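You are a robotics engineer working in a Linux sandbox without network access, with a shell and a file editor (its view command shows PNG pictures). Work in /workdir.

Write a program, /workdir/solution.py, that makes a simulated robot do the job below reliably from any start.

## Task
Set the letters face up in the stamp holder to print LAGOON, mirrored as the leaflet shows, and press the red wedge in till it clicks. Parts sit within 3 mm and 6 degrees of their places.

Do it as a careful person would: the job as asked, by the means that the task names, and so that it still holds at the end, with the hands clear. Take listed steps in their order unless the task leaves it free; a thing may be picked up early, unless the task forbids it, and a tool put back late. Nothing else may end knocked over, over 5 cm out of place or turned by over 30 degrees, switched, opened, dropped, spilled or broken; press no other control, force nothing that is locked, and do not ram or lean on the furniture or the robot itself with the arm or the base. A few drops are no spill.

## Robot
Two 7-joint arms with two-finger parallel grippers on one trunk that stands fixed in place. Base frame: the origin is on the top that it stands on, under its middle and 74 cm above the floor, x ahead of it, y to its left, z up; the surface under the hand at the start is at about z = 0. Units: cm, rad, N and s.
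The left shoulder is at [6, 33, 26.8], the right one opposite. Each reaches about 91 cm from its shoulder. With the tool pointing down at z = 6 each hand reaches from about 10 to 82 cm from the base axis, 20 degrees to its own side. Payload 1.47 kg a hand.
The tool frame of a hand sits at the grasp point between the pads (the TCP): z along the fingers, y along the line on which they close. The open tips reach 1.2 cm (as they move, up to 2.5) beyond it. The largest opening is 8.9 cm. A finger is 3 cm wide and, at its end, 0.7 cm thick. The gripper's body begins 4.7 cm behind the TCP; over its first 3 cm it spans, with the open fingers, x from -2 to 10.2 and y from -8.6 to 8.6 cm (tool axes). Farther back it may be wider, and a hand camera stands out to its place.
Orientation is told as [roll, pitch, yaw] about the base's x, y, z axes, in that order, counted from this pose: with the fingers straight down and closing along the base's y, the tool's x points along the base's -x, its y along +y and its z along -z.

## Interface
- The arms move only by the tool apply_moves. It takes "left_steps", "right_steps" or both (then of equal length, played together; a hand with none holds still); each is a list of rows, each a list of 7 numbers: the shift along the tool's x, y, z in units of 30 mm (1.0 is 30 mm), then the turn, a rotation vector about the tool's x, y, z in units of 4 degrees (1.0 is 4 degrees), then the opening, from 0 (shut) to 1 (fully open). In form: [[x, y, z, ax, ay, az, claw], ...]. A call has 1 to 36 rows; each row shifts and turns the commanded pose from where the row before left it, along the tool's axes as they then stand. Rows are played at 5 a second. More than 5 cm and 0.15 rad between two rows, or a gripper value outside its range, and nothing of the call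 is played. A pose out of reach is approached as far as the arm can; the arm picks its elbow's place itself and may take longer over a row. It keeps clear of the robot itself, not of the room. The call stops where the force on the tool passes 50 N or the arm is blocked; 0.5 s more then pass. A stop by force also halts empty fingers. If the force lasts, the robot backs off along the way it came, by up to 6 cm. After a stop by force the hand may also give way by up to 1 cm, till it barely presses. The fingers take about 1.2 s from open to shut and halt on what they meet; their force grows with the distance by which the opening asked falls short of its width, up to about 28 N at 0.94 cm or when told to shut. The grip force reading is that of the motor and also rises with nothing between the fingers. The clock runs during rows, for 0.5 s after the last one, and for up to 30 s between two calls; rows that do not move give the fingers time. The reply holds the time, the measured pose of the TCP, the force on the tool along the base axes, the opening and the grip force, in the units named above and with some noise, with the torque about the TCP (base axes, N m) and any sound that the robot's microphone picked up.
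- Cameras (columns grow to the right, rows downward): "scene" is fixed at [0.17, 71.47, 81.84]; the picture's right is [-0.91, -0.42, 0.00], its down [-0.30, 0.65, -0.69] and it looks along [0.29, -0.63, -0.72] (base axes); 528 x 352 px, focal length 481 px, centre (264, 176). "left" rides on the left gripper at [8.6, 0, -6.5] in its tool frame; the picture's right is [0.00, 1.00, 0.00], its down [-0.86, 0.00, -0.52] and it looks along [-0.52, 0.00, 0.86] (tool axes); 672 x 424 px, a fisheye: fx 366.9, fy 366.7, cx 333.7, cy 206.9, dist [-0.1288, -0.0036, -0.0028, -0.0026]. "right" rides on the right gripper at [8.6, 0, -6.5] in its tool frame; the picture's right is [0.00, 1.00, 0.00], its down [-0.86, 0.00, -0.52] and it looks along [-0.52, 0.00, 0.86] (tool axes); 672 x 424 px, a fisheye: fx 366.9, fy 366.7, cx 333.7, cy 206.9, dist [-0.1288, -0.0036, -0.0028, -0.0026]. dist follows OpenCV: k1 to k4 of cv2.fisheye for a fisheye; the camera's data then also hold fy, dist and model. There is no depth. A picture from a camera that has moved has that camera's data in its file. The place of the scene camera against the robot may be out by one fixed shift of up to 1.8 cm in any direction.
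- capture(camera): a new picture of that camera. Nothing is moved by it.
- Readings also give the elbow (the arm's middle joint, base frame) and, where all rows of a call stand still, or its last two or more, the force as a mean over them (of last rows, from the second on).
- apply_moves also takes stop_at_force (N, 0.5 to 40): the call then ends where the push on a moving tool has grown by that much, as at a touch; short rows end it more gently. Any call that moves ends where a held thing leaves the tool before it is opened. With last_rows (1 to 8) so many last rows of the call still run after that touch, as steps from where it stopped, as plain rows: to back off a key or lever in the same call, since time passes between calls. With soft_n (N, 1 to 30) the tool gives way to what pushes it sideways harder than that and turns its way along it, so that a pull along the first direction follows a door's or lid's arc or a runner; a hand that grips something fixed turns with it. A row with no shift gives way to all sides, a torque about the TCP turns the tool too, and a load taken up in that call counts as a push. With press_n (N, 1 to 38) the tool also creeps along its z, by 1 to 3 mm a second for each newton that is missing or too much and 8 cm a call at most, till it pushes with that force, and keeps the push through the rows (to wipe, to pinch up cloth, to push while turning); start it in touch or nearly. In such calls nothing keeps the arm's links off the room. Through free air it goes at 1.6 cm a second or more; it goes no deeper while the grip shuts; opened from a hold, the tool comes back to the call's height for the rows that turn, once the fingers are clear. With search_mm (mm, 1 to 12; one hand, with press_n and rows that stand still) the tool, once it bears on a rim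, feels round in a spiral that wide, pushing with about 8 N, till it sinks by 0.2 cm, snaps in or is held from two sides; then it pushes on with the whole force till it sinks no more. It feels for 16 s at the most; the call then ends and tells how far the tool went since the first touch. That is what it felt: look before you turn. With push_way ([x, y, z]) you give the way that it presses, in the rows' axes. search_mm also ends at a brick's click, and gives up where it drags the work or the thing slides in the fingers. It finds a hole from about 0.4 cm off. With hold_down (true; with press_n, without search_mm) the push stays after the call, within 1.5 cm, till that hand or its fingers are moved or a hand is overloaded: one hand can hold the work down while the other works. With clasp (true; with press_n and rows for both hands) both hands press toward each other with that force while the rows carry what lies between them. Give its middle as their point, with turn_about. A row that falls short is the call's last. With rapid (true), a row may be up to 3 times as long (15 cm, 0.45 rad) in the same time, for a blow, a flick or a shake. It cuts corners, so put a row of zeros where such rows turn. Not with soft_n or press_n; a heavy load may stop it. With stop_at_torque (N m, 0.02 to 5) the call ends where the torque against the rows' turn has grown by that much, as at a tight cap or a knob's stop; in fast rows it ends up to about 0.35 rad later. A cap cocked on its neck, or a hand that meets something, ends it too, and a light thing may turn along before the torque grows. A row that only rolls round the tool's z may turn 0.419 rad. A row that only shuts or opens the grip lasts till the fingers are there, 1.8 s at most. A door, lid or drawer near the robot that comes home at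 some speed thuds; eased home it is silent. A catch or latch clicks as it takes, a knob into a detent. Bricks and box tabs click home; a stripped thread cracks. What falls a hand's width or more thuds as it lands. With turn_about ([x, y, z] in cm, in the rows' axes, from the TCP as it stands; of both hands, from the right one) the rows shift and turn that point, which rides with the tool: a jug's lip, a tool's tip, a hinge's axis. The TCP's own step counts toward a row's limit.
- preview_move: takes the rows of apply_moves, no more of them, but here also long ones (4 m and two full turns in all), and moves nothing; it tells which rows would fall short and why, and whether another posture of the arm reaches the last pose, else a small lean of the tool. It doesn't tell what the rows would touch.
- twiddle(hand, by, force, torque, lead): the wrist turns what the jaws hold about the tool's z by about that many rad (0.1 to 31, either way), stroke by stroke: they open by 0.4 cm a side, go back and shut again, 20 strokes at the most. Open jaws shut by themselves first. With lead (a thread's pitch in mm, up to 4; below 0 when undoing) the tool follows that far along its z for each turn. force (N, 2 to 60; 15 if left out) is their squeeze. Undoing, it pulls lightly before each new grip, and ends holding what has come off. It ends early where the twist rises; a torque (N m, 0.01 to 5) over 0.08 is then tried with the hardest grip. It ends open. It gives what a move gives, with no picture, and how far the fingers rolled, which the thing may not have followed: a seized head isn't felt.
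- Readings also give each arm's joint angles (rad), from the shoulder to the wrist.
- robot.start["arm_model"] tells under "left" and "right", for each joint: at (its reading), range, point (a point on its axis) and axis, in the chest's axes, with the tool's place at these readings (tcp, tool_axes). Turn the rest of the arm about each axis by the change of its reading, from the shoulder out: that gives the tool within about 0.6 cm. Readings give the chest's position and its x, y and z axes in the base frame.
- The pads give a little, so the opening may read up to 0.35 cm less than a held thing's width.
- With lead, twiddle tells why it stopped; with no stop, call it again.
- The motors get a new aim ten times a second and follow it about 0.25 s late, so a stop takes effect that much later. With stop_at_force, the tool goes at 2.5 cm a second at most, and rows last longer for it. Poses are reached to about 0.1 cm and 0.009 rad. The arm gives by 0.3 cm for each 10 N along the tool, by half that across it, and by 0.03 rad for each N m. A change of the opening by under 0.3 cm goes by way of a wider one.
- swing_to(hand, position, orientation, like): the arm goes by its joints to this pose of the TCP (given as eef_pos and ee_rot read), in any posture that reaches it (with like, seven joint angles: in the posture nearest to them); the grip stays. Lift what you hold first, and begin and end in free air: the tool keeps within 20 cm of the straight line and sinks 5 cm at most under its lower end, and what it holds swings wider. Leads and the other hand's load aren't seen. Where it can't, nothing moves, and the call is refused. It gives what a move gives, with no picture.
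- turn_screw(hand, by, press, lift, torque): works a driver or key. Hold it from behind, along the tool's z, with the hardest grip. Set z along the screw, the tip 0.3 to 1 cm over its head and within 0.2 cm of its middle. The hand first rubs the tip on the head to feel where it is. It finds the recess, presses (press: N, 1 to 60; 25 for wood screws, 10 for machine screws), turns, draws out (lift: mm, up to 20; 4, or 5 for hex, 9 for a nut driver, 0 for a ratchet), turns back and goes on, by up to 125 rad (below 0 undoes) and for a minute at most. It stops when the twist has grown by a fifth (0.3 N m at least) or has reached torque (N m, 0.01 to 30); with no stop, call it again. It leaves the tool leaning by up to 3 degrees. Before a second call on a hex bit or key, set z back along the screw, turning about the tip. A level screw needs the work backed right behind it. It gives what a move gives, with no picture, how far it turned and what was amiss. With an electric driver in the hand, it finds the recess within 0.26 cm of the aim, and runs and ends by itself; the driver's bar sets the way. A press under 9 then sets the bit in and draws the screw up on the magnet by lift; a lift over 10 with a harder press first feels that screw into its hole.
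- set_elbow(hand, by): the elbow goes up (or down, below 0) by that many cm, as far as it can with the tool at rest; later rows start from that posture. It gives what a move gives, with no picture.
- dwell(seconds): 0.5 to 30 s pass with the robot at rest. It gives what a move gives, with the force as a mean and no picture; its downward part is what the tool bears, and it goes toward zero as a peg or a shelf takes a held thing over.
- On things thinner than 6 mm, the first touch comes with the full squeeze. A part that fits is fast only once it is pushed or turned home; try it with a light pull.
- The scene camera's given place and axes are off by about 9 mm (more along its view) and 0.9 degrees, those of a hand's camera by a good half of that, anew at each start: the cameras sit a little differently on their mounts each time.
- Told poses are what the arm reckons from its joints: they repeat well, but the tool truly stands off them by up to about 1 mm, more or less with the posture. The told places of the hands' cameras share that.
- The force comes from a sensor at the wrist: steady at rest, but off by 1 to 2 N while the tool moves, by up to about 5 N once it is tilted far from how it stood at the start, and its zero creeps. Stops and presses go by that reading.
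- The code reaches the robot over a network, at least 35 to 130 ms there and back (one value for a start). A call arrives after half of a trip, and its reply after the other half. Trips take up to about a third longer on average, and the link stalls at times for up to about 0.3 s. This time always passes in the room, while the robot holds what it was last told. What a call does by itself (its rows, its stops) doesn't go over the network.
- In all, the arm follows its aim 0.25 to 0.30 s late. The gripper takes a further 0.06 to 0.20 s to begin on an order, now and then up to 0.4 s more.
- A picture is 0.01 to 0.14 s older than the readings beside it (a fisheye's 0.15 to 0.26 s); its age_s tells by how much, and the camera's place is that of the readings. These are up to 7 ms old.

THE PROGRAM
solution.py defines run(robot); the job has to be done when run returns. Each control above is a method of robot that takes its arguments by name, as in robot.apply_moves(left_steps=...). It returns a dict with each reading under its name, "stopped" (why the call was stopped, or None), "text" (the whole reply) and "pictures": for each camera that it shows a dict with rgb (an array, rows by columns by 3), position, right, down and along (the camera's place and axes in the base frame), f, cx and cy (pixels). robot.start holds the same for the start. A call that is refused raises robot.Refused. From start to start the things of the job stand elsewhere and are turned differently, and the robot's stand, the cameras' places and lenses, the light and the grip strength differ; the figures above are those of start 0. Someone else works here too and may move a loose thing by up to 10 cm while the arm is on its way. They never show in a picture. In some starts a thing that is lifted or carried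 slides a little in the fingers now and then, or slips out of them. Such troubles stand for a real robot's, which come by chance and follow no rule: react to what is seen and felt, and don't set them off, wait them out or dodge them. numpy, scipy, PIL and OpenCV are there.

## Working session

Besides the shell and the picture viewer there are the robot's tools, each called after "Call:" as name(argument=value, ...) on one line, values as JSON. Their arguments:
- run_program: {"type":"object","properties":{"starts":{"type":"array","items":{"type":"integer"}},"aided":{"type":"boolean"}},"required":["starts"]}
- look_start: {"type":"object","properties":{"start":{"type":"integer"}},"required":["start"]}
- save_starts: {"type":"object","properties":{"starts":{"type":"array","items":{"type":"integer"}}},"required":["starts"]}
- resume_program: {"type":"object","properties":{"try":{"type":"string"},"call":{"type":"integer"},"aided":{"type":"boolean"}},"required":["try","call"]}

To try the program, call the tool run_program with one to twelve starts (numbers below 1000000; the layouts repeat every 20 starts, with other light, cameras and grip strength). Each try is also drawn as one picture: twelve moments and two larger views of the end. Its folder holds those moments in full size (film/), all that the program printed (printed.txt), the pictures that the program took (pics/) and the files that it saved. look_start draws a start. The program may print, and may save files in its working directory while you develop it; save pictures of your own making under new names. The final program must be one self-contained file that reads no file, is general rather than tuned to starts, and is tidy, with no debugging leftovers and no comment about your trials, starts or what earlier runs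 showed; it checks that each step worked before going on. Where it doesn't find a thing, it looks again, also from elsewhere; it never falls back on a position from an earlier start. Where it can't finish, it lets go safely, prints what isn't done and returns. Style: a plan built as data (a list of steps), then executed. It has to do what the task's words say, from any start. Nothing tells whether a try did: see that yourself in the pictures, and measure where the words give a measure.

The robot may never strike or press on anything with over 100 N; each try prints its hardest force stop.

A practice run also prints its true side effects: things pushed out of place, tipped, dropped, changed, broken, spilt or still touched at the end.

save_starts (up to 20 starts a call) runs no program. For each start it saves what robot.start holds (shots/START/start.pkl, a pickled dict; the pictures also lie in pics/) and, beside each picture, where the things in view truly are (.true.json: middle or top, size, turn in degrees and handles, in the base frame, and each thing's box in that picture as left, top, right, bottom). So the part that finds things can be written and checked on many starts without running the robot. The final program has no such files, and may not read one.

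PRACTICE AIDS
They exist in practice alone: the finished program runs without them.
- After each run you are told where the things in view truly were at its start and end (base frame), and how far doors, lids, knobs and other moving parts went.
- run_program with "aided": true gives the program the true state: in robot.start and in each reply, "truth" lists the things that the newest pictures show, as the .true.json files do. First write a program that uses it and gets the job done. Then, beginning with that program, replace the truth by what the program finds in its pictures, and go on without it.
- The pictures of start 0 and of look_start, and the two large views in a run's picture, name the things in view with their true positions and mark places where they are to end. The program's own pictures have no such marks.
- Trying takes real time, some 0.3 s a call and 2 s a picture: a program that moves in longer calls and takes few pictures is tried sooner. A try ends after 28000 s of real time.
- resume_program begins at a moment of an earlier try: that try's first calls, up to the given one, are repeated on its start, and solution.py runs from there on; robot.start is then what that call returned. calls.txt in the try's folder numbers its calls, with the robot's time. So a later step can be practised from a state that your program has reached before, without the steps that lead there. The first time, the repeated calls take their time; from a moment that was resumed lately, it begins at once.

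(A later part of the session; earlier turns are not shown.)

View /workdir/m.png

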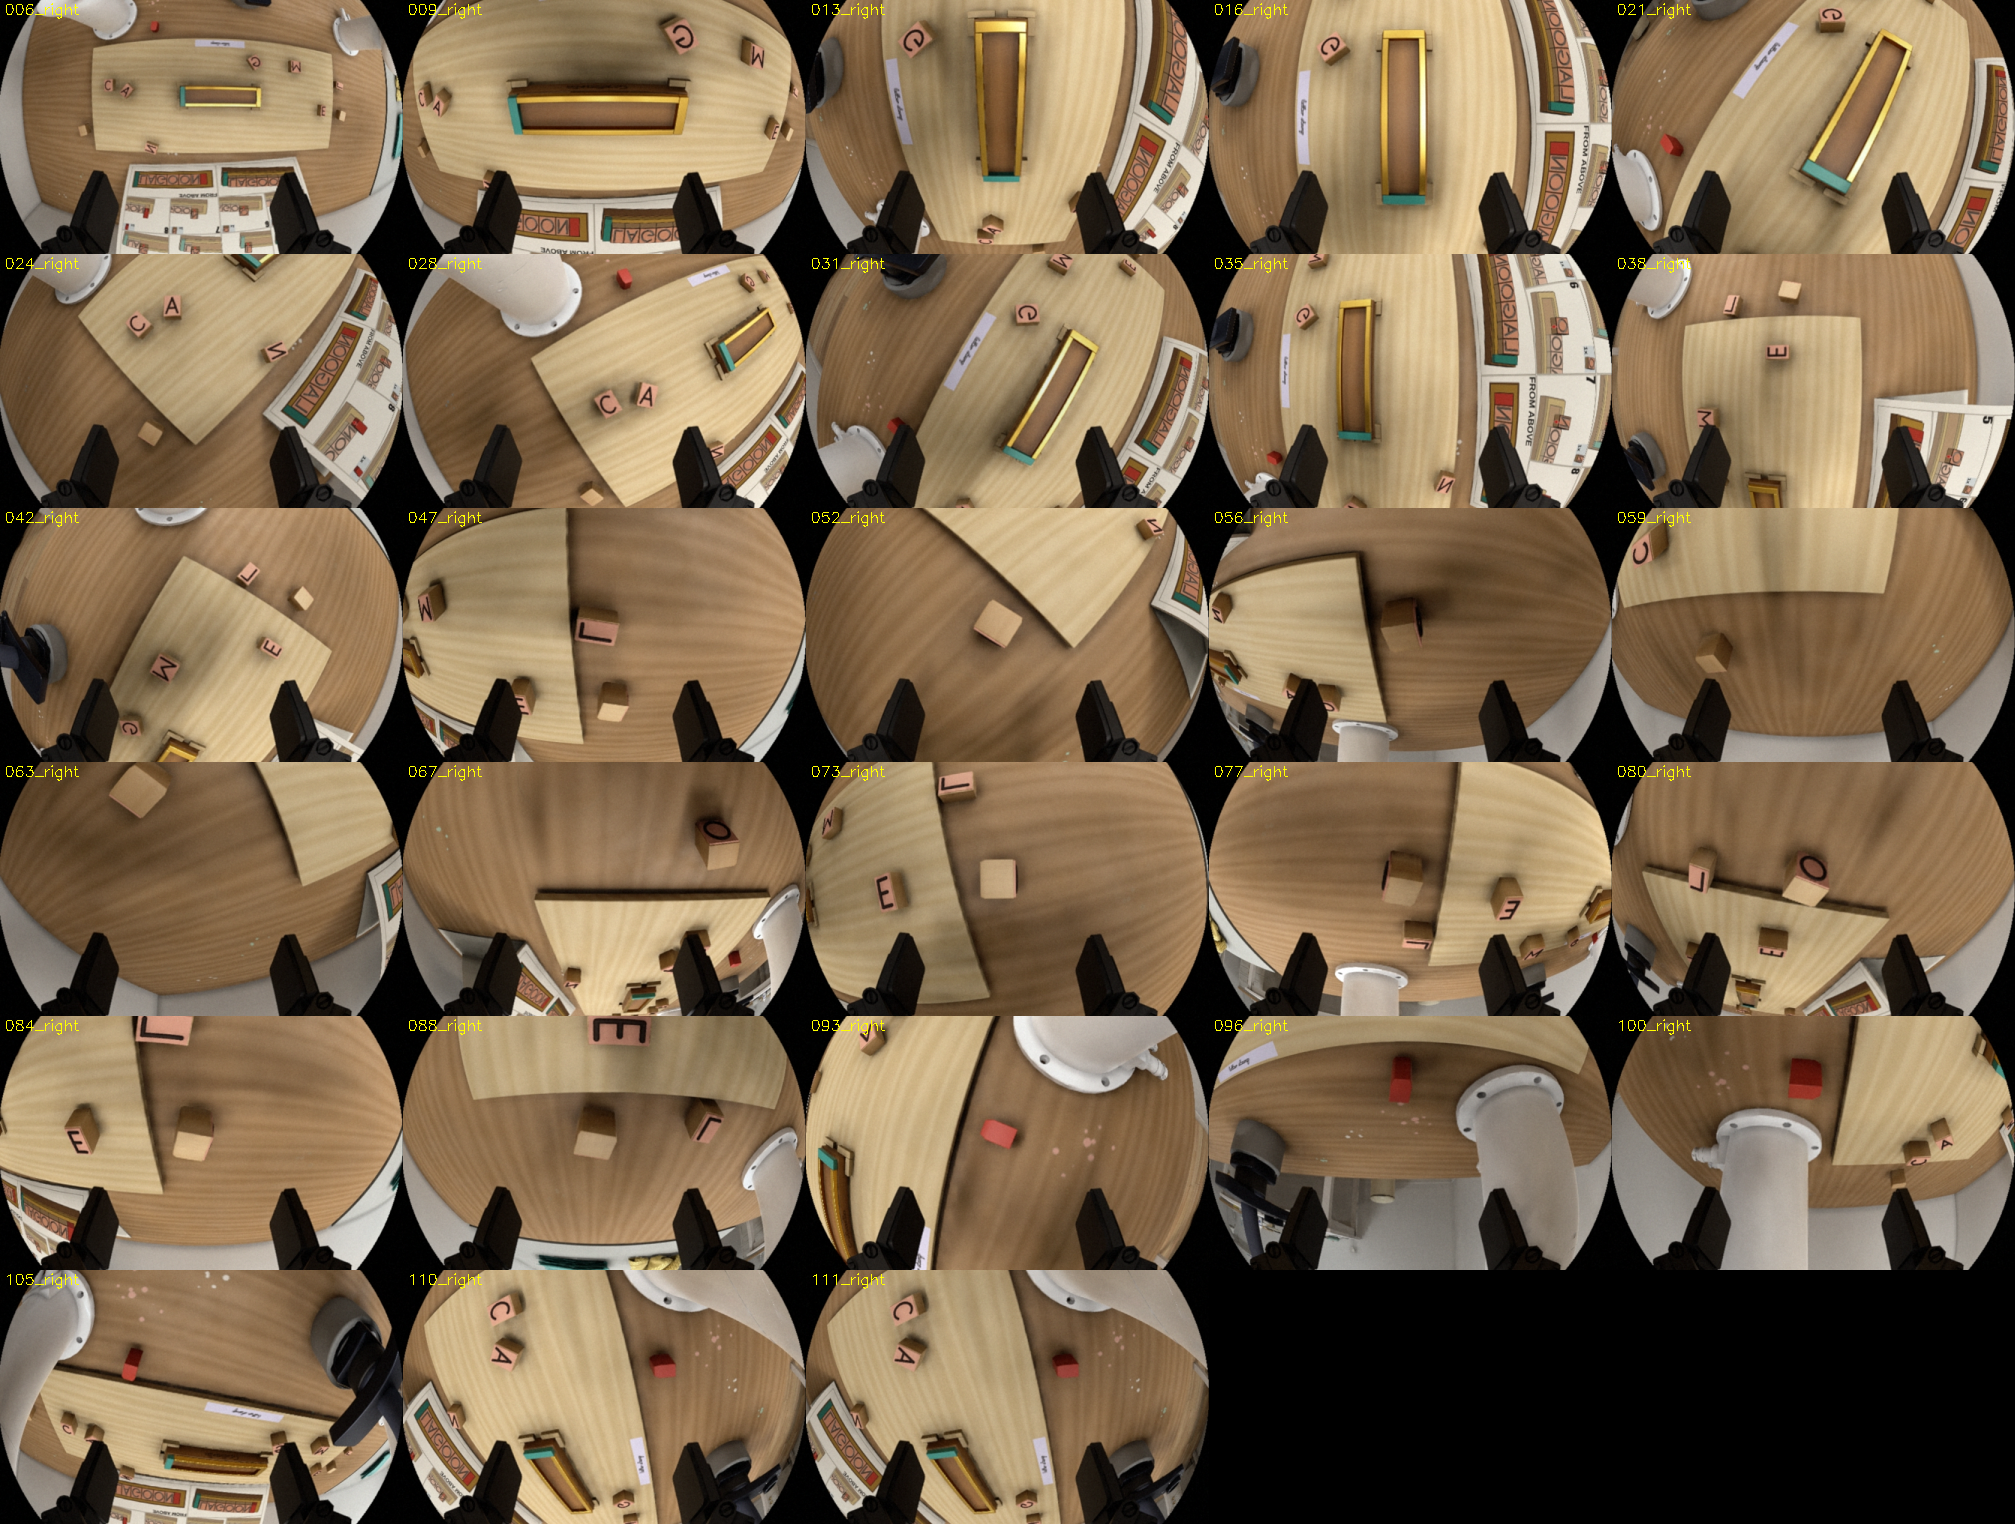

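```bash
cd /workdir && ls -la . src dev runs && cat src/p1_base.py src/p2_arm.py
```

```text
.:
total 17120
drwxr-xr-x  8 agent agent    4096 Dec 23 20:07 .
drwxr-xr-x 22 root  root     4096 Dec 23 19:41 ..
drwxr-xr-x  2 agent agent    4096 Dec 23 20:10 dev
-rw-r--r--  1 agent agent 4591639 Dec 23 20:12 m.png
-rw-r--r--  1 agent agent 4825515 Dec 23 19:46 m_hand.png
-rw-r--r--  1 agent agent 6294658 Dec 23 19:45 m_scene.png
drwxr-xr-x  2 agent agent    4096 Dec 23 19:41 pics
-rw-r--r--  1 agent agent 1746984 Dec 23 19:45 r0.png
drwxr-xr-x 10 agent agent    4096 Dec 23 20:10 runs
drwxr-xr-x 22 agent agent    4096 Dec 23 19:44 shots
-rw-r--r--  1 agent agent   25571 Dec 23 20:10 solution.py
drwxr-xr-x  2 agent agent    4096 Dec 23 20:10 src
drwxr-xr-x  3 agent agent    4096 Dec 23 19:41 start0

dev:
total 64
drwxr-xr-x 2 agent agent 4096 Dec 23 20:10 .
drwxr-xr-x 8 agent agent 4096 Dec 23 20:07 ..
-rw-r--r-- 1 agent agent 2128 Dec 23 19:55 basic.py
-rw-r--r-- 1 agent agent 1260 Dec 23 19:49 cam0.py
-rw-r--r-- 1 agent agent  969 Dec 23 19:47 e1.py
-rw-r--r-- 1 agent agent 1630 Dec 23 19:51 e2.py
-rw-r--r-- 1 agent agent 2308 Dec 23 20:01 e3.py
-rw-r--r-- 1 agent agent 1592 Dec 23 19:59 e4.py
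-rw-r--r-- 1 agent agent 2613 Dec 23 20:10 e5.py
-rw-r--r-- 1 agent agent 1530 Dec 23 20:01 kin0.py
-rw-r--r-- 1 agent agent  850 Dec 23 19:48 mont.py
-rw-r--r-- 1 agent agent  458 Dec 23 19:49 t1.py
-rw-r--r-- 1 agent agent 3320 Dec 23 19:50 t2.py
-rw-r--r-- 1 agent agent  390 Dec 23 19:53 t3.py
-rw-r--r-- 1 agent agent 1377 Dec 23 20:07 t4.py
-rw-r--r-- 1 agent agent 1265 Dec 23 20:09 t5.py

runs:
total 40
drwxr-xr-x 10 agent agent 4096 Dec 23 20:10 .
drwxr-xr-x  8 agent agent 4096 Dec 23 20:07 ..
drwxr-xr-x  3 agent agent 4096 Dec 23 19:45 002_start9
drwxr-xr-x  3 agent agent 4096 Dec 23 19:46 003_start3
drwxr-xr-x  4 agent agent 4096 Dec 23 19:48 004_start14
drwxr-xr-x  4 agent agent 4096 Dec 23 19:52 005_start12
drwxr-xr-x  4 agent agent 4096 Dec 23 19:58 006_start12
drwxr-xr-x  4 agent agent 4096 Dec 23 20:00 007_start12
drwxr-xr-x  4 agent agent 4096 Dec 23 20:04 008_start12
drwxr-xr-x  4 agent agent 4096 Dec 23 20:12 009_start9

src:
total 36
drwxr-xr-x 2 agent agent 4096 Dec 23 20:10 .
drwxr-xr-x 8 agent agent 4096 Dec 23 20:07 ..
-rw-r--r-- 1 agent agent 3913 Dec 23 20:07 p1_base.py
-rw-r--r-- 1 agent agent 6123 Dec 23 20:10 p2_arm.py
-rw-r--r-- 1 agent agent 3647 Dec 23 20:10 p3_view.py
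-rw-r--r-- 1 agent agent 9275 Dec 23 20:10 p6_hand.py
"""Sets LAGOON in the stamp holder and locks the line with the red wedge.

Lengths are in cm and angles in rad unless a name says otherwise. A pose is a 4 x 4 matrix in the base frame.
A piece's own axes: x along the line of type (towards the teal stop once it is set), y up the letter, z out of its face.
"""
import itertools
from dataclasses import dataclass, field

import cv2
import numpy as np
from scipy.optimize import least_squares
from scipy.spatial.transform import Rotation

# ------------------------------------------------------------------ the kit

WORD = "LAGOON"
WEDGE = "wedge"
LETTER_WIDTHS = {"L": 1.8, "A": 2.1, "G": 2.4, "O": 2.6, "N": 2.0, "C": 2.2, "E": 1.6, "M": 2.7}
LETTER_DEPTH = 2.8
BODY_HEIGHT = 2.4
WEDGE_SIZE = np.array([1.4, 2.8, 2.2])
WEDGE_CHAMFER = 0.25

BOARD_SIZE = np.array([62.0, 26.0, 1.2])
HOLDER_OUTSIDE = np.array([8.55, 2.05])
CHANNEL = np.array([7.585, 1.485])
CHANNEL_FLOOR = 3.2
RAIL_TOP = 4.0
LEAFLET_SIZE = np.array([42.0, 19.3, 26.5])

# ------------------------------------------------------------------ geometry

X, Y, Z = np.eye(3)
DOWN = np.diag([-1.0, 1.0, -1.0])
CORNERS = np.array(list(itertools.product((-1.0, 1.0), repeat=3)))


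class Trouble(Exception):
    """A step did not work; the text says why."""


def unit(v):
    return v / (np.linalg.norm(v, axis=-1, keepdims=True) + 1e-12)


def turn(vector):
    return Rotation.from_rotvec(vector).as_matrix()


def turn_vector(matrix):
    return Rotation.from_matrix(matrix).as_rotvec()


def frame(position=(0, 0, 0), axes=np.eye(3)):
    position, axes = np.asarray(position, float), np.asarray(axes, float)
    pose = np.zeros(np.broadcast_shapes(position.shape[:-1], axes.shape[:-2]) + (4, 4))
    pose[..., :3, :3], pose[..., :3, 3], pose[..., 3, 3] = axes, position, 1.0
    return pose


def flat(x, y, yaw, z=0.0):
    return frame((x, y, z), turn(yaw * Z))


def inverse(pose):
    return np.linalg.inv(pose)


def carry(pose, points):
    """Points given in a pose's axes, told in its parent's."""
    return np.asarray(points, float) @ np.swapaxes(pose[..., :3, :3], -1, -2) + pose[..., None, :3, 3]


def spot(pose, point):
    return pose[:3, :3] @ np.asarray(point, float) + pose[:3, 3]


def shifted(pose, by):
    return frame(by) @ pose


def nudged(pose, change):
    """A pose shifted and turned in its own axes by six numbers."""
    change = np.asarray(change, float)
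    return pose @ frame(change[..., :3], turn(change[..., 3:6]))


def heading(pose):
    return np.arctan2(pose[1, 0], pose[0, 0])


def wrapped(angle, period=2 * np.pi):
    return (angle + period / 2) % period - period / 2


def tool_axes(yaw, lean=0.0):
    """Fingers down, turned about the vertical, then leant about their closing line (above 0 lifts the camera)."""
    return turn(yaw * Z) @ DOWN @ turn(lean * Y)


def grid(*axes):
    return np.array(list(itertools.product(*axes)), float)


@dataclass
class Box:
    pose: np.ndarray
    size: np.ndarray

    @property
    def centre(self):
        return self.pose[:3, 3]

    def corners(self):
        return carry(self.pose, CORNERS * self.size / 2)

    def distance(self, points):
        out = np.abs((points - self.centre) @ self.pose[:3, :3]) - self.size / 2
        return np.linalg.norm(np.maximum(out, 0), axis=-1) + np.minimum(out.max(-1), 0)

    def hides(self, eye, points):
        """Whether the box lies between the eye and each point."""
        start = (eye - self.centre) @ self.pose[:3, :3]
        way = (points - eye) @ self.pose[:3, :3] + 1e-9
        a, b = (-self.size / 2 - start) / way, (self.size / 2 - start) / way
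        enter, leave = np.minimum(a, b).max(-1), np.maximum(a, b).min(-1)
        return (enter < leave) & (enter < 0.995) & (leave > 0)


def span(low, high, pose=np.eye(4)):
    low, high = np.array(low, float), np.array(high, float)
    return Box(pose @ frame((low + high) / 2), np.abs(high - low))


# ------------------------------------------------------------------ the robot's shape

FULL_GAP = 8.88
CAMERA_IN_TOOL = frame((8.6, 0, -6.5), np.array([[0, 1, 0], [-0.856, 0, -0.517], [-0.517, 0, 0.856]]).T)
STAND = [span((-4.5, -4.5, 0), (4.5, 4.5, 8)), span((-14, -3.5, 6), (7.5, 3.5, 14)),
         span((-2.5, -2.5, 0), (2.5, 2.5, 90), frame((0.5, 0, 11), turn(-0.28 * Y)))]


def tip_reach(gap):
    """How far the finger tips stand beyond the TCP; the fingers ride on links 5.5 cm long."""
    return np.sqrt(5.5 ** 2 - (gap / 2 - 0.89) ** 2) - 3.0


def finger_boxes(gap, pose=np.eye(4)):
    tip, inner = tip_reach(gap), gap / 2
    return [span((-x, side * inner, tip - top), (x, side * (inner + thick), tip - low), pose)
            for side in (-1, 1) for x, thick, low, top in ((1.5, 0.7, 0, 2.2), (1.5, 1.4, 2.0, 5.4), (1.8, 4.1, 5.0, 9.0))]


def hand_balls(gap):
    """The hand as balls (x, y, z, radius) in the tool's axes; the first group is the lower part of the fingers."""
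    tip, inner = tip_reach(gap), gap / 2
    across = np.linspace(-1.3, 1.3, 7)
    fingers = [(x, side * (inner + out), tip - up, 0.2) for side in (-1, 1) for x in across
               for out, up in ((0.2, 0.2), (0.5, 0.2), (0.2, 0.9), (0.5, 0.9), (0.2, 1.6), (1.2, 2.2), (1.2, 3.4))]
    body = [(x, side * (inner + out), tip - up, 1.0) for side in (-1, 1) for x in (-0.9, 0.9)
            for out, up in ((0.9, 4.6), (2.2, 5.8), (3.2, 6.4), (3.0, 8.0))]
    body += [(0, y, -6.8, 2.1) for y in (-2.5, 0, 2.5)]
    body += [(0, y, z, 3.7) for y in (-1.6, 1.6) for z in (-10, -13)]
    body += [(x, y, z, 1.0) for x, z in ((9.2, -5.7), (7.8, -5.9), (9.4, -7.6)) for y in (-1.2, 1.2)]
    body += [(7.4, 0, -9, 1.6), (5.6, 0, -11.5, 1.6)]
    body += [(0, 0, z, 4.6) for z in (-16, -19.5, -23, -26)]
    return np.array(fingers), np.array(body)


class Chain:
    """One arm's kinematics, for many postures at a time."""

    def __init__(self, start, hand):
        model = start["arm_model"][hand]
        chest = frame(start["chest position"], np.array(start["chest axes"]).T)
        self.at, self.range = np.array(model["at"]), np.array(model["range"])
        self.points = carry(chest, model["point"])
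        self.axes = unit(np.array(model["axis"]) @ chest[:3, :3].T)
        self.tool = chest @ frame(model["tcp"], np.array(model["tool_axes"]).T)
        self.shoulder = self.points[0]
        self.sense = np.sign(self.axes[0, 2])

    def forward(self, q):
        """The tool's pose, and a point on each joint's axis with that axis."""
        q = np.atleast_2d(q)
        link, points, axes = np.tile(np.eye(4), (len(q), 1, 1)), [], []
        for point, axis, angle in zip(self.points, self.axes, (q - self.at).T):
            points.append(link[:, :3, :3] @ point + link[:, :3, 3])
            axes.append(link[:, :3, :3] @ axis)
            joint = turn(angle[:, None] * axis)
            link = link @ frame(point - joint @ point, joint)
        return link @ self.tool, np.stack(points, 1), np.stack(axes, 1)

    def solve(self, poses):
        """Postures with the elbow up, in the arm's own upright plane, and whether each is of use."""
        poses = np.reshape(poses, (-1, 4, 4))
        wrist = poses[:, :3, 3] - 12 * poses[:, :3, 2] - self.shoulder
        bearing = np.arctan2(wrist[:, 1], wrist[:, 0])
        yaw = np.arctan2(-poses[:, 0, 1], poses[:, 1, 1])
        q = np.tile([0, -0.2, 0, 2.2, 0, 1.1, 0], (len(poses), 1))
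        q[:, 0], q[:, 6] = self.sense * bearing, self.sense * wrapped(bearing - yaw + np.pi)
        free = [0, 1, 3, 4, 5, 6]
        for _ in range(24):
            tool, points, axes = self.forward(q)
            miss = np.c_[(poses - tool)[:, :3, 3] / 30, turn_vector(poses[:, :3, :3] @ tool[:, :3, :3].swapaxes(1, 2))]
            if np.abs(miss).max() < 1e-4:
                break
            effect = np.concatenate([np.cross(axes, tool[:, None, :3, 3] - points) / 30, axes], 2)[:, free]
            step = np.linalg.solve(effect @ effect.swapaxes(1, 2) + 1e-4 * np.eye(6), effect @ miss[..., None])[..., 0]
            q[:, free] += step / np.maximum(1, np.abs(step).max(1, keepdims=True) / 0.4)
        q[:, [0, 4, 6]] = wrapped(q[:, [0, 4, 6]])
        spare = np.minimum(q - self.range[:, 0], self.range[:, 1] - q)
        usable = (spare > [0.1, 0.1, 0, 0.04, 0.2, 0.2, 0.08]).all(1) & (q[:, 3] > 0.6) & (q[:, 5] > 0.2)
        return q, usable & (np.abs(miss).max(1) < 2e-3)

    def balls(self, q):
        """The tool's pose and the links as balls: those about the shoulder, and those from the elbow on."""
        tool, points, axes = self.forward(q)
        shoulder, upper, elbow, wrist = (points[:, i] for i in (1, 2, 3, 5))
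        forearm = unit(wrist - elbow)
        bend = wrist - axes[:, 4] * np.sum((wrist - elbow) * axes[:, 4], 1, keepdims=True)
        near = [(shoulder * [1, 1, t], 5.0) for t in (0.15, 0.3, 0.45, 0.6, 0.75)] + [(shoulder * [1, 1, -0.05], 6.6)]
        near += [(shoulder + axes[:, 1] * side + (upper - shoulder) * t, 5.4)
                 for side, t in ((-1.5, 0), (4, 0), (9, 0), (9, 0.25), (7, 0.45))]
        near += [(shoulder + (upper - shoulder) * t, 5.4) for t in (0.5, 0.65, 0.8)]
        far = [(elbow + axes[:, 3] * side, 5.5) for side in (-5, 0, 5)]
        far += [(bend + (wrist - bend) * t, 5.0) for t in (0.1, 0.3, 0.5, 0.7)]
        far += [(wrist + axes[:, 5] * side - forearm * back, 4.6) for side in (-3, 3) for back in (0, 5)]
        return tool, *(np.stack([np.c_[c, np.full(len(c), r)] for c, r in group], 1) for group in (near, far))


def place_balls(poses, balls):
    centres = carry(poses, balls[:, :3])
    return np.concatenate([centres, np.broadcast_to(balls[:, 3:], centres.shape[:-1] + (1,))], -1)


def room_to_boxes(balls, boxes):
    room = np.full(balls.shape[:-2], np.inf)
    for box in boxes:
        room = np.minimum(room, (box.distance(balls[..., :3]) - balls[..., 3]).min(-1))
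    return room


def room_to_balls(a, b):
    apart = np.linalg.norm(a[..., :, None, :3] - b[..., None, :, :3], axis=-1)
    return (apart - a[..., :, None, 3] - b[..., None, :, 3]).min((-1, -2))
```

```bash
cd /workdir && cat src/p3_view.py src/p6_hand.py dev/e5.py
```

```text
# ------------------------------------------------------------------ pictures

class Mount:
    """How a hand camera truly sits, as a correction to its told pose."""

    def __init__(self):
        self.change = np.zeros(6)
        self.known = False


class View:
    """One picture of a hand camera."""

    def __init__(self, picture, mount, tool, gap):
        self.rgb = np.asarray(picture["rgb"], np.float32)
        axes = np.array([picture["right"], picture["down"], picture["along"]], float).T
        self.told = frame(picture["position"], Rotation.from_matrix(axes).as_matrix())
        self.focal = np.array([picture["f"], picture.get("fy", picture["f"])], float)
        self.middle = np.array([picture["cx"], picture["cy"]], float)
        self.bend = np.array(picture.get("dist", (0, 0, 0, 0)), float)
        self.mount, self.tool, self.gap = mount, tool, gap
        self.smooth = cv2.GaussianBlur(self.rgb, (0, 0), 0.8)
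        self.logs = np.log(self.smooth + 12.0)
        self.align()

    def align(self):
        """Takes up the mount's latest correction and marks the pixels that show the room and not the hand."""
        self.pose = nudged(self.told, self.mount.change)
        self.eye = self.pose[:3, 3]
        rows, cols = np.indices(self.rgb.shape[:2])
        free = (np.hypot(cols - self.middle[0], rows - self.middle[1]) < 0.885 * self.focal[0]).astype(np.uint8)
        lattice = grid(*[np.linspace(-0.5, 0.5, 4)] * 3)
        for part in finger_boxes(self.gap, self.tool) + [span((-2.2, -5, -4.6), (2.2, 5, -6), self.tool)]:
            outline = self.pixels(carry(part.pose, lattice * (part.size + 0.12)))
            cv2.fillConvexPoly(free, cv2.convexHull(outline.astype(np.int32)), 0)
        free[:2], free[-2:], free[:, :2], free[:, -2:] = 0, 0, 0, 0
        self.free = free

    def pixels(self, points, pose=None):
        pose = self.pose if pose is None else pose
        local = (np.asarray(points, float) - pose[:3, 3]) @ pose[:3, :3]
        aside = np.hypot(local[..., 0], local[..., 1]) + 1e-9
        angle = np.arctan2(aside, local[..., 2])
        square = np.minimum(angle, 1.2) ** 2
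        bent = angle * np.polyval([*self.bend[::-1], 1.0], square)
        return local[..., :2] * (bent / aside)[..., None] * self.focal + self.middle

    def read(self, image, pixels):
        """An image's values at any array of pixel positions."""
        shape, count = pixels.shape[:-1], int(np.prod(pixels.shape[:-1]))
        sheet = np.zeros((count // 1024 + 1, 1024, 2), np.float32)
        sheet.reshape(-1, 2)[:count] = pixels.reshape(-1, 2)
        values = cv2.remap(image, sheet, None, cv2.INTER_LINEAR)
        return values.reshape((-1,) + image.shape[2:])[:count].reshape(shape + image.shape[2:])

    def shows(self, points, blockers=()):
        points = np.asarray(points, float)
        seen = self.read(self.free, self.pixels(points)) > 0
        for box in blockers:
            seen &= ~box.hides(self.eye, points)
        return seen

    def scale(self, point):
        """Pixels for each cm at a point."""
        offset = point - self.eye
        distance = np.linalg.norm(offset)
        angle = np.arccos(np.clip(offset @ self.pose[:3, 2] / distance, -1, 1))
        return self.focal[0] / distance * max(1 + 2 * self.bend[0] * angle ** 2, 0.3)


def sheet_points(pose, half_x, half_y, step):
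    """A raster over a pose's x-y plane: columns run along x and rows along y."""
    xs, ys = (np.arange(-round(half / step), round(half / step) + 1) * step for half in (half_x, half_y))
    return pose[:3, 3] + xs[None, :, None] * pose[:3, 0] + ys[:, None, None] * pose[:3, 1]


# ------------------------------------------------------------------ driving one arm

ROW_SHIFT = 3.0
ROW_TURN = np.radians(4)


class Hand:
    """One arm: its readings, its moves and the room that it needs."""

    def __init__(self, robot, name, bench):
        self.robot, self.name, self.bench = robot, name, bench
        self.chain = Chain(robot.start, name)
        self.mount = Mount()
        self.other = None
        self.load = None
        self.claw = 1.0
        self.note(robot.start)
        self.aim = self.pose
        self.camera = inverse(self.pose) @ View(robot.start["pictures"][name], self.mount, self.pose, self.gap).told

    def note(self, reply):
        angles = Rotation.from_euler("xyz", reply[self.name + "_ee_rot"])
        self.pose = frame(reply[self.name + "_eef_pos"], angles.as_matrix() @ DOWN)
        self.q = np.array(reply[self.name + "_joint angles"], float)
        self.gap = float(reply[self.name + "_finger_gap"])
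        self.force = np.array(reply[self.name + "_wrist_force"], float)
        self.heard = " ".join(line for line in reply["text"].splitlines() if line.startswith("heard"))
        self.stopped = reply["stopped"] or ""
        self.fell_short = "out of reach" in reply["text"]

    def picture(self):
        self.note(self.robot.dwell(seconds=0.5))
        picture = self.robot.capture(camera=self.name)["pictures"][self.name]
        view = View(picture, self.mount, self.pose, self.gap)
        view.tool = view.told @ inverse(self.camera)
        return view

    # ---- room

    def slack(self, q, boxes, gap=None, load=None, margins=(1.2, 1.5)):
        """For each posture, the room that is left over the margins (of the fingers and load, of all else)."""
        tool, near, far = self.chain.balls(q)
        fingers, body = hand_balls(self.gap if gap is None else gap)
        if load is not None:
            fingers = np.vstack([fingers, np.c_[load.corners(), np.zeros(8)]])
        fingers, body = place_balls(tool, fingers), place_balls(tool, body)
        moving = np.concatenate([body, far], 1)
        other_tool, other_near, other_far = self.other.chain.balls(self.other.q)
        other = np.concatenate([other_near, other_far, place_balls(other_tool, hand_balls(FULL_GAP)[1])], 1)
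        return np.min([room_to_boxes(fingers, boxes) - margins[0],
                       room_to_boxes(moving, boxes) - margins[1],
                       room_to_boxes(np.concatenate([moving, near, fingers[:, ::7]], 1), STAND) - 1.5,
                       room_to_balls(np.concatenate([body[:, :-2], fingers[:, ::7]], 1), near[:, :9]) - 1.0,
                       room_to_balls(np.concatenate([moving, near], 1), other) - 2.0], axis=0)

    def travel_cost(self, q, start=None):
        return (np.abs(q - (self.q if start is None else start)) * [1.5, 1.5, 1, 1, 1, 1, 0.7]).max(-1)

    def route(self, pose, q):
        """Poses with their postures that lead to the goal by swings clear of everything, or None."""
        boxes = self.bench.obstacles()
        inward = -self.bench.holder[:3, 1] if self.bench.holder is not None else -X
        lifts = [np.zeros(3), 5 * Z, 9 * Z + 5 * inward, 18 * Z + 5 * inward, 10 * Z - 6 * inward]
        hubs = [frame(self.chain.shoulder * [1, 1, 0] + turn(bearing * Z) @ (33, 0, height), tool_axes(bearing + yaw))
                for bearing in self.chain.sense * np.array([0.2, 0.8]) for yaw in (np.pi, 2.0, -2.0) for height in (20, 36)]
        poses = [shifted(end, lift) for end in (self.pose, pose) for lift in lifts] + hubs
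        postures, usable = self.chain.solve(np.array(poses))
        first, last = 0, len(lifts)
        postures[first], postures[last], usable[first], usable[last] = self.q, q, True, True
        room = self.slack(postures, boxes, load=self.load)
        least = min(0.0, room[first] - 0.15, room[last] - 0.15)
        nodes = np.flatnonzero(usable & (room >= least))
        cost = np.array([self.travel_cost(postures, start) + 0.5 for start in postures])
        clear = {}

        def is_clear(a, b):
            if (a, b) not in clear:
                shares = np.linspace(0, 1, int(8 + 16 * cost[a, b]))[:, None]
                way = postures[a] + shares * (postures[b] - postures[a])
                clear[a, b] = self.slack(way, boxes, load=self.load).min() >= least
            return clear[a, b]

        between = [n for n in nodes if n not in (first, last)]
        ways = [(first, *via, last) for count in range(3) for via in itertools.permutations(between, count)]
        ways += [(first, a, b, c, last) for a in between if a < last for b in between if b >= 2 * last
                 for c in between if last < c < 2 * last]
        for way in sorted(ways, key=lambda w: sum(cost[a, b] for a, b in zip(w, w[1:]))):
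            legs = list(zip(way, way[1:]))
            if all(clear.get(leg, True) for leg in legs) and all(is_clear(*leg) for leg in legs):
                return [(poses[n], postures[n]) for n in way[1:]]
        return None

    # ---- moves

    def swing(self, pose, q):
        angles = Rotation.from_matrix(pose[:3, :3] @ DOWN).as_euler("xyz")
        self.note(self.robot.swing_to(hand=self.name, position=pose[:3, 3].tolist(), orientation=angles.tolist(),
                                      like=q.tolist()))
        self.aim = self.pose if self.stopped else pose

    def travel(self, pose):
        """Goes through free air to a pose; tells whether it got there."""
        q, usable = self.chain.solve(pose)
        route = self.route(pose, q[0]) if usable[0] else None
        if route is None:
            return False
        try:
            for leg in route:
                self.swing(*leg)
                if self.stopped:
                    return False
        except self.robot.Refused:
            return False
        return np.linalg.norm((self.pose - pose)[:3, 3]) < 0.5

    def rows(self, pose, step):
        shift, twist = (pose - self.aim)[:3, 3], turn_vector(self.aim[:3, :3].T @ pose[:3, :3])
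        count = int(np.clip(np.ceil(max(np.linalg.norm(shift) / step, np.linalg.norm(twist) / 0.1)), 1, 34))
        return [[*((self.aim[:3, :3] @ turn(twist * i / count)).T @ shift / count / ROW_SHIFT).tolist(),
                 *(twist / count / ROW_TURN).tolist(), self.claw] for i in range(count)]

    def line(self, pose, step=2.5, **guards):
        """Goes straight to a pose; tells whether it got there without a stop."""
        self.note(self.robot.apply_moves(**{self.name + "_steps": self.rows(pose, step)}, **guards))
        arrived = not (self.stopped or self.fell_short)
        if arrived:
            self.aim = pose
        elif "force on the tool changed" in self.stopped:
            self.aim = frame(self.pose[:3, 3], pose[:3, :3])
        else:
            self.aim = self.pose
        return arrived

    def can_line(self, *poses):
        """Asks the robot whether it could go straight through these poses."""
        rows, start = [], self.aim
        for pose in poses:
            step = inverse(start) @ pose
            rows.append([*(step[:3, 3] / ROW_SHIFT).tolist(), *(turn_vector(step[:3, :3]) / ROW_TURN).tolist(), self.claw])
            start = pose
        return "fall short" not in self.robot.preview_move(**{self.name + "_steps": rows})["text"]

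    def set_gap(self, gap):
        self.claw = float(np.clip(gap / FULL_GAP, 0, 1))
        self.note(self.robot.apply_moves(**{self.name + "_steps": [[0, 0, 0, 0, 0, 0, self.claw]] * 2}))
        if self.stopped:
            self.aim = self.pose

    # ---- looking

    def look(self, target, side, distance, within=0.5):
        """A picture of a point from about that direction and distance, or None where there is no way to take it."""
        side = unit(np.asarray(side, float))
        axes = np.array([tool_axes(yaw, lean) for yaw, lean in grid(np.radians(np.arange(0, 360, 15)),
                                                                     np.radians([-30, -15, 0, 15, 30, 45]))])
        poses, costs = [], []
        for (across, down), farther in itertools.product(((0, -0.05), (0, -0.3), (0.3, -0.15), (-0.3, -0.15)), (0, 3, 7)):
            rays = axes @ self.camera[:3, :3] @ unit(np.array([across, down, 1.0]))
            off = np.arccos(np.clip(-rays @ side, -1, 1))
            places = target - rays * (distance + farther) - axes @ self.camera[:3, 3]
            poses.append(frame(places, axes)[off < within])
            costs.append(4 * off[off < within] + 0.12 * farther + np.hypot(across, down))
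        poses, costs = np.concatenate(poses), np.concatenate(costs)
        boxes = self.bench.obstacles()
        for batch in np.array_split(np.argsort(costs), max(1, len(costs) // 150)):
            if not len(batch):
                break
            q, usable = self.chain.solve(poses[batch])
            usable &= self.slack(q, boxes, load=self.load) > 0
            usable &= [not any(box.hides(eye, target[None])[0] for box in self.bench.screens())
                       for eye in (poses[batch] @ self.camera)[:, :3, 3]]
            for index in batch[usable][np.argsort((costs[batch] + 0.35 * self.travel_cost(q))[usable])][:4]:
                if self.travel(poses[index]):
                    return self.picture()
        return None


class Bench:
    def __init__(s): s.holder=None; s.boxes=[]; s.leaf=None
    def obstacles(s):
        if s.holder is None: return [span((-100,-200,-10),(200,200,0)),span((36,-200,0),(200,200,26.5))]
        return [span((-100,-200,-10),(200,200,0)),span((-31,-13,0),(31,13,1.2),s.holder),span((-9.4,-2.9,0),(9.4,2.9,4),s.holder),s.leaf]+s.boxes
    def screens(s): return [s.leaf] if s.leaf else []
def run(robot):
    import pickle,time
    B=Bench(); R=Hand(robot,'right',B); L=Hand(robot,'left',B); R.other=L; L.other=R
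    data=[]; truth={}
    def keep(v,tag):
        if v is None: print('no view',tag); return
        data.append(dict(tag=tag,rgb=v.rgb.astype(np.uint8),told=v.told,tool=v.tool,gap=v.gap,q=R.q))
    for h in (L,R):
        if h.pose[2,3]<33: print(h.line(shifted(h.aim,(33-h.pose[2,3])*Z),4.0))
    print('park',L.travel(frame((18,60,33),tool_axes(np.radians(-20) if L.q[6]*L.chain.sense<0 else np.radians(150)))),L.q)
    print('over',R.travel(frame((30,-12,40),tool_axes(np.radians(0),np.radians(20)))),R.q)
    keep(R.picture(),'over')
    T=robot.capture(camera='right')['truth']
    for t in T+robot.start['truth']: truth[t['name'],tuple(t['centre'])]=t
    T=list(truth.values())
    t=[t for t in T if t['name']=='stamp holder'][0]; B.holder=flat(*t['centre'][:2],np.radians(t['yaw']))
    t=[t for t in T if 'leaflet' in t['name']][0]; F=flat(*t['centre'][:2],np.radians(t['yaw']))@frame((0,-9.65,0),turn(-0.349*X))
    B.leaf=span((-21,0,0),(21,19,28.2),F)
    P=[t for t in T if 'block' in t['name'] or 'wedge' in t['name']]
    B.boxes=[Box(flat(*t['centre'][:2],0,t['centre'][2]),np.array([3.4,3.4,3.0])) for t in P]
    H=B.holder; t0=time.process_time()
    for side in ((0,-0.6,1),(-0.6,0,1),(0,0.1,1),(0.6,0,1)):
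        keep(R.look(spot(H,(0,0,4)),H[:3,:3]@side,20),'cal')
    for x,y in ((24,6),(24,-7),(0,-7),(0,6),(-24,6),(-24,-7)):
        keep(R.look(spot(H,(x,y,2)),Z,27),'survey')
    for t in P:
        odd=t['tilt']!=0
        if odd or t['foot_top_z'][0]<1 or 'wedge' in t['name']:
            c=np.array(t['centre'],float)
            if odd: keep(R.look(c,Z,16,0.4),'top %s'%c)
            for a in ((0,90,180,270) if odd else (180,)):
                keep(R.look(c,(np.cos(np.radians(a)),np.sin(np.radians(a)),1),16,0.5),'side%d %s'%(a,c))
    print('cpu',time.process_time()-t0)
    for t in robot.capture(camera='right')['truth']: truth.setdefault((t['name'],tuple(t['centre'])),t)
    c=robot.start['pictures']['right']
    pickle.dump(dict(views=data,truth=list(truth.values()),cam={k:c[k] for k in ('f','fy','cx','cy','dist')}),open('data.pkl','wb'))
```

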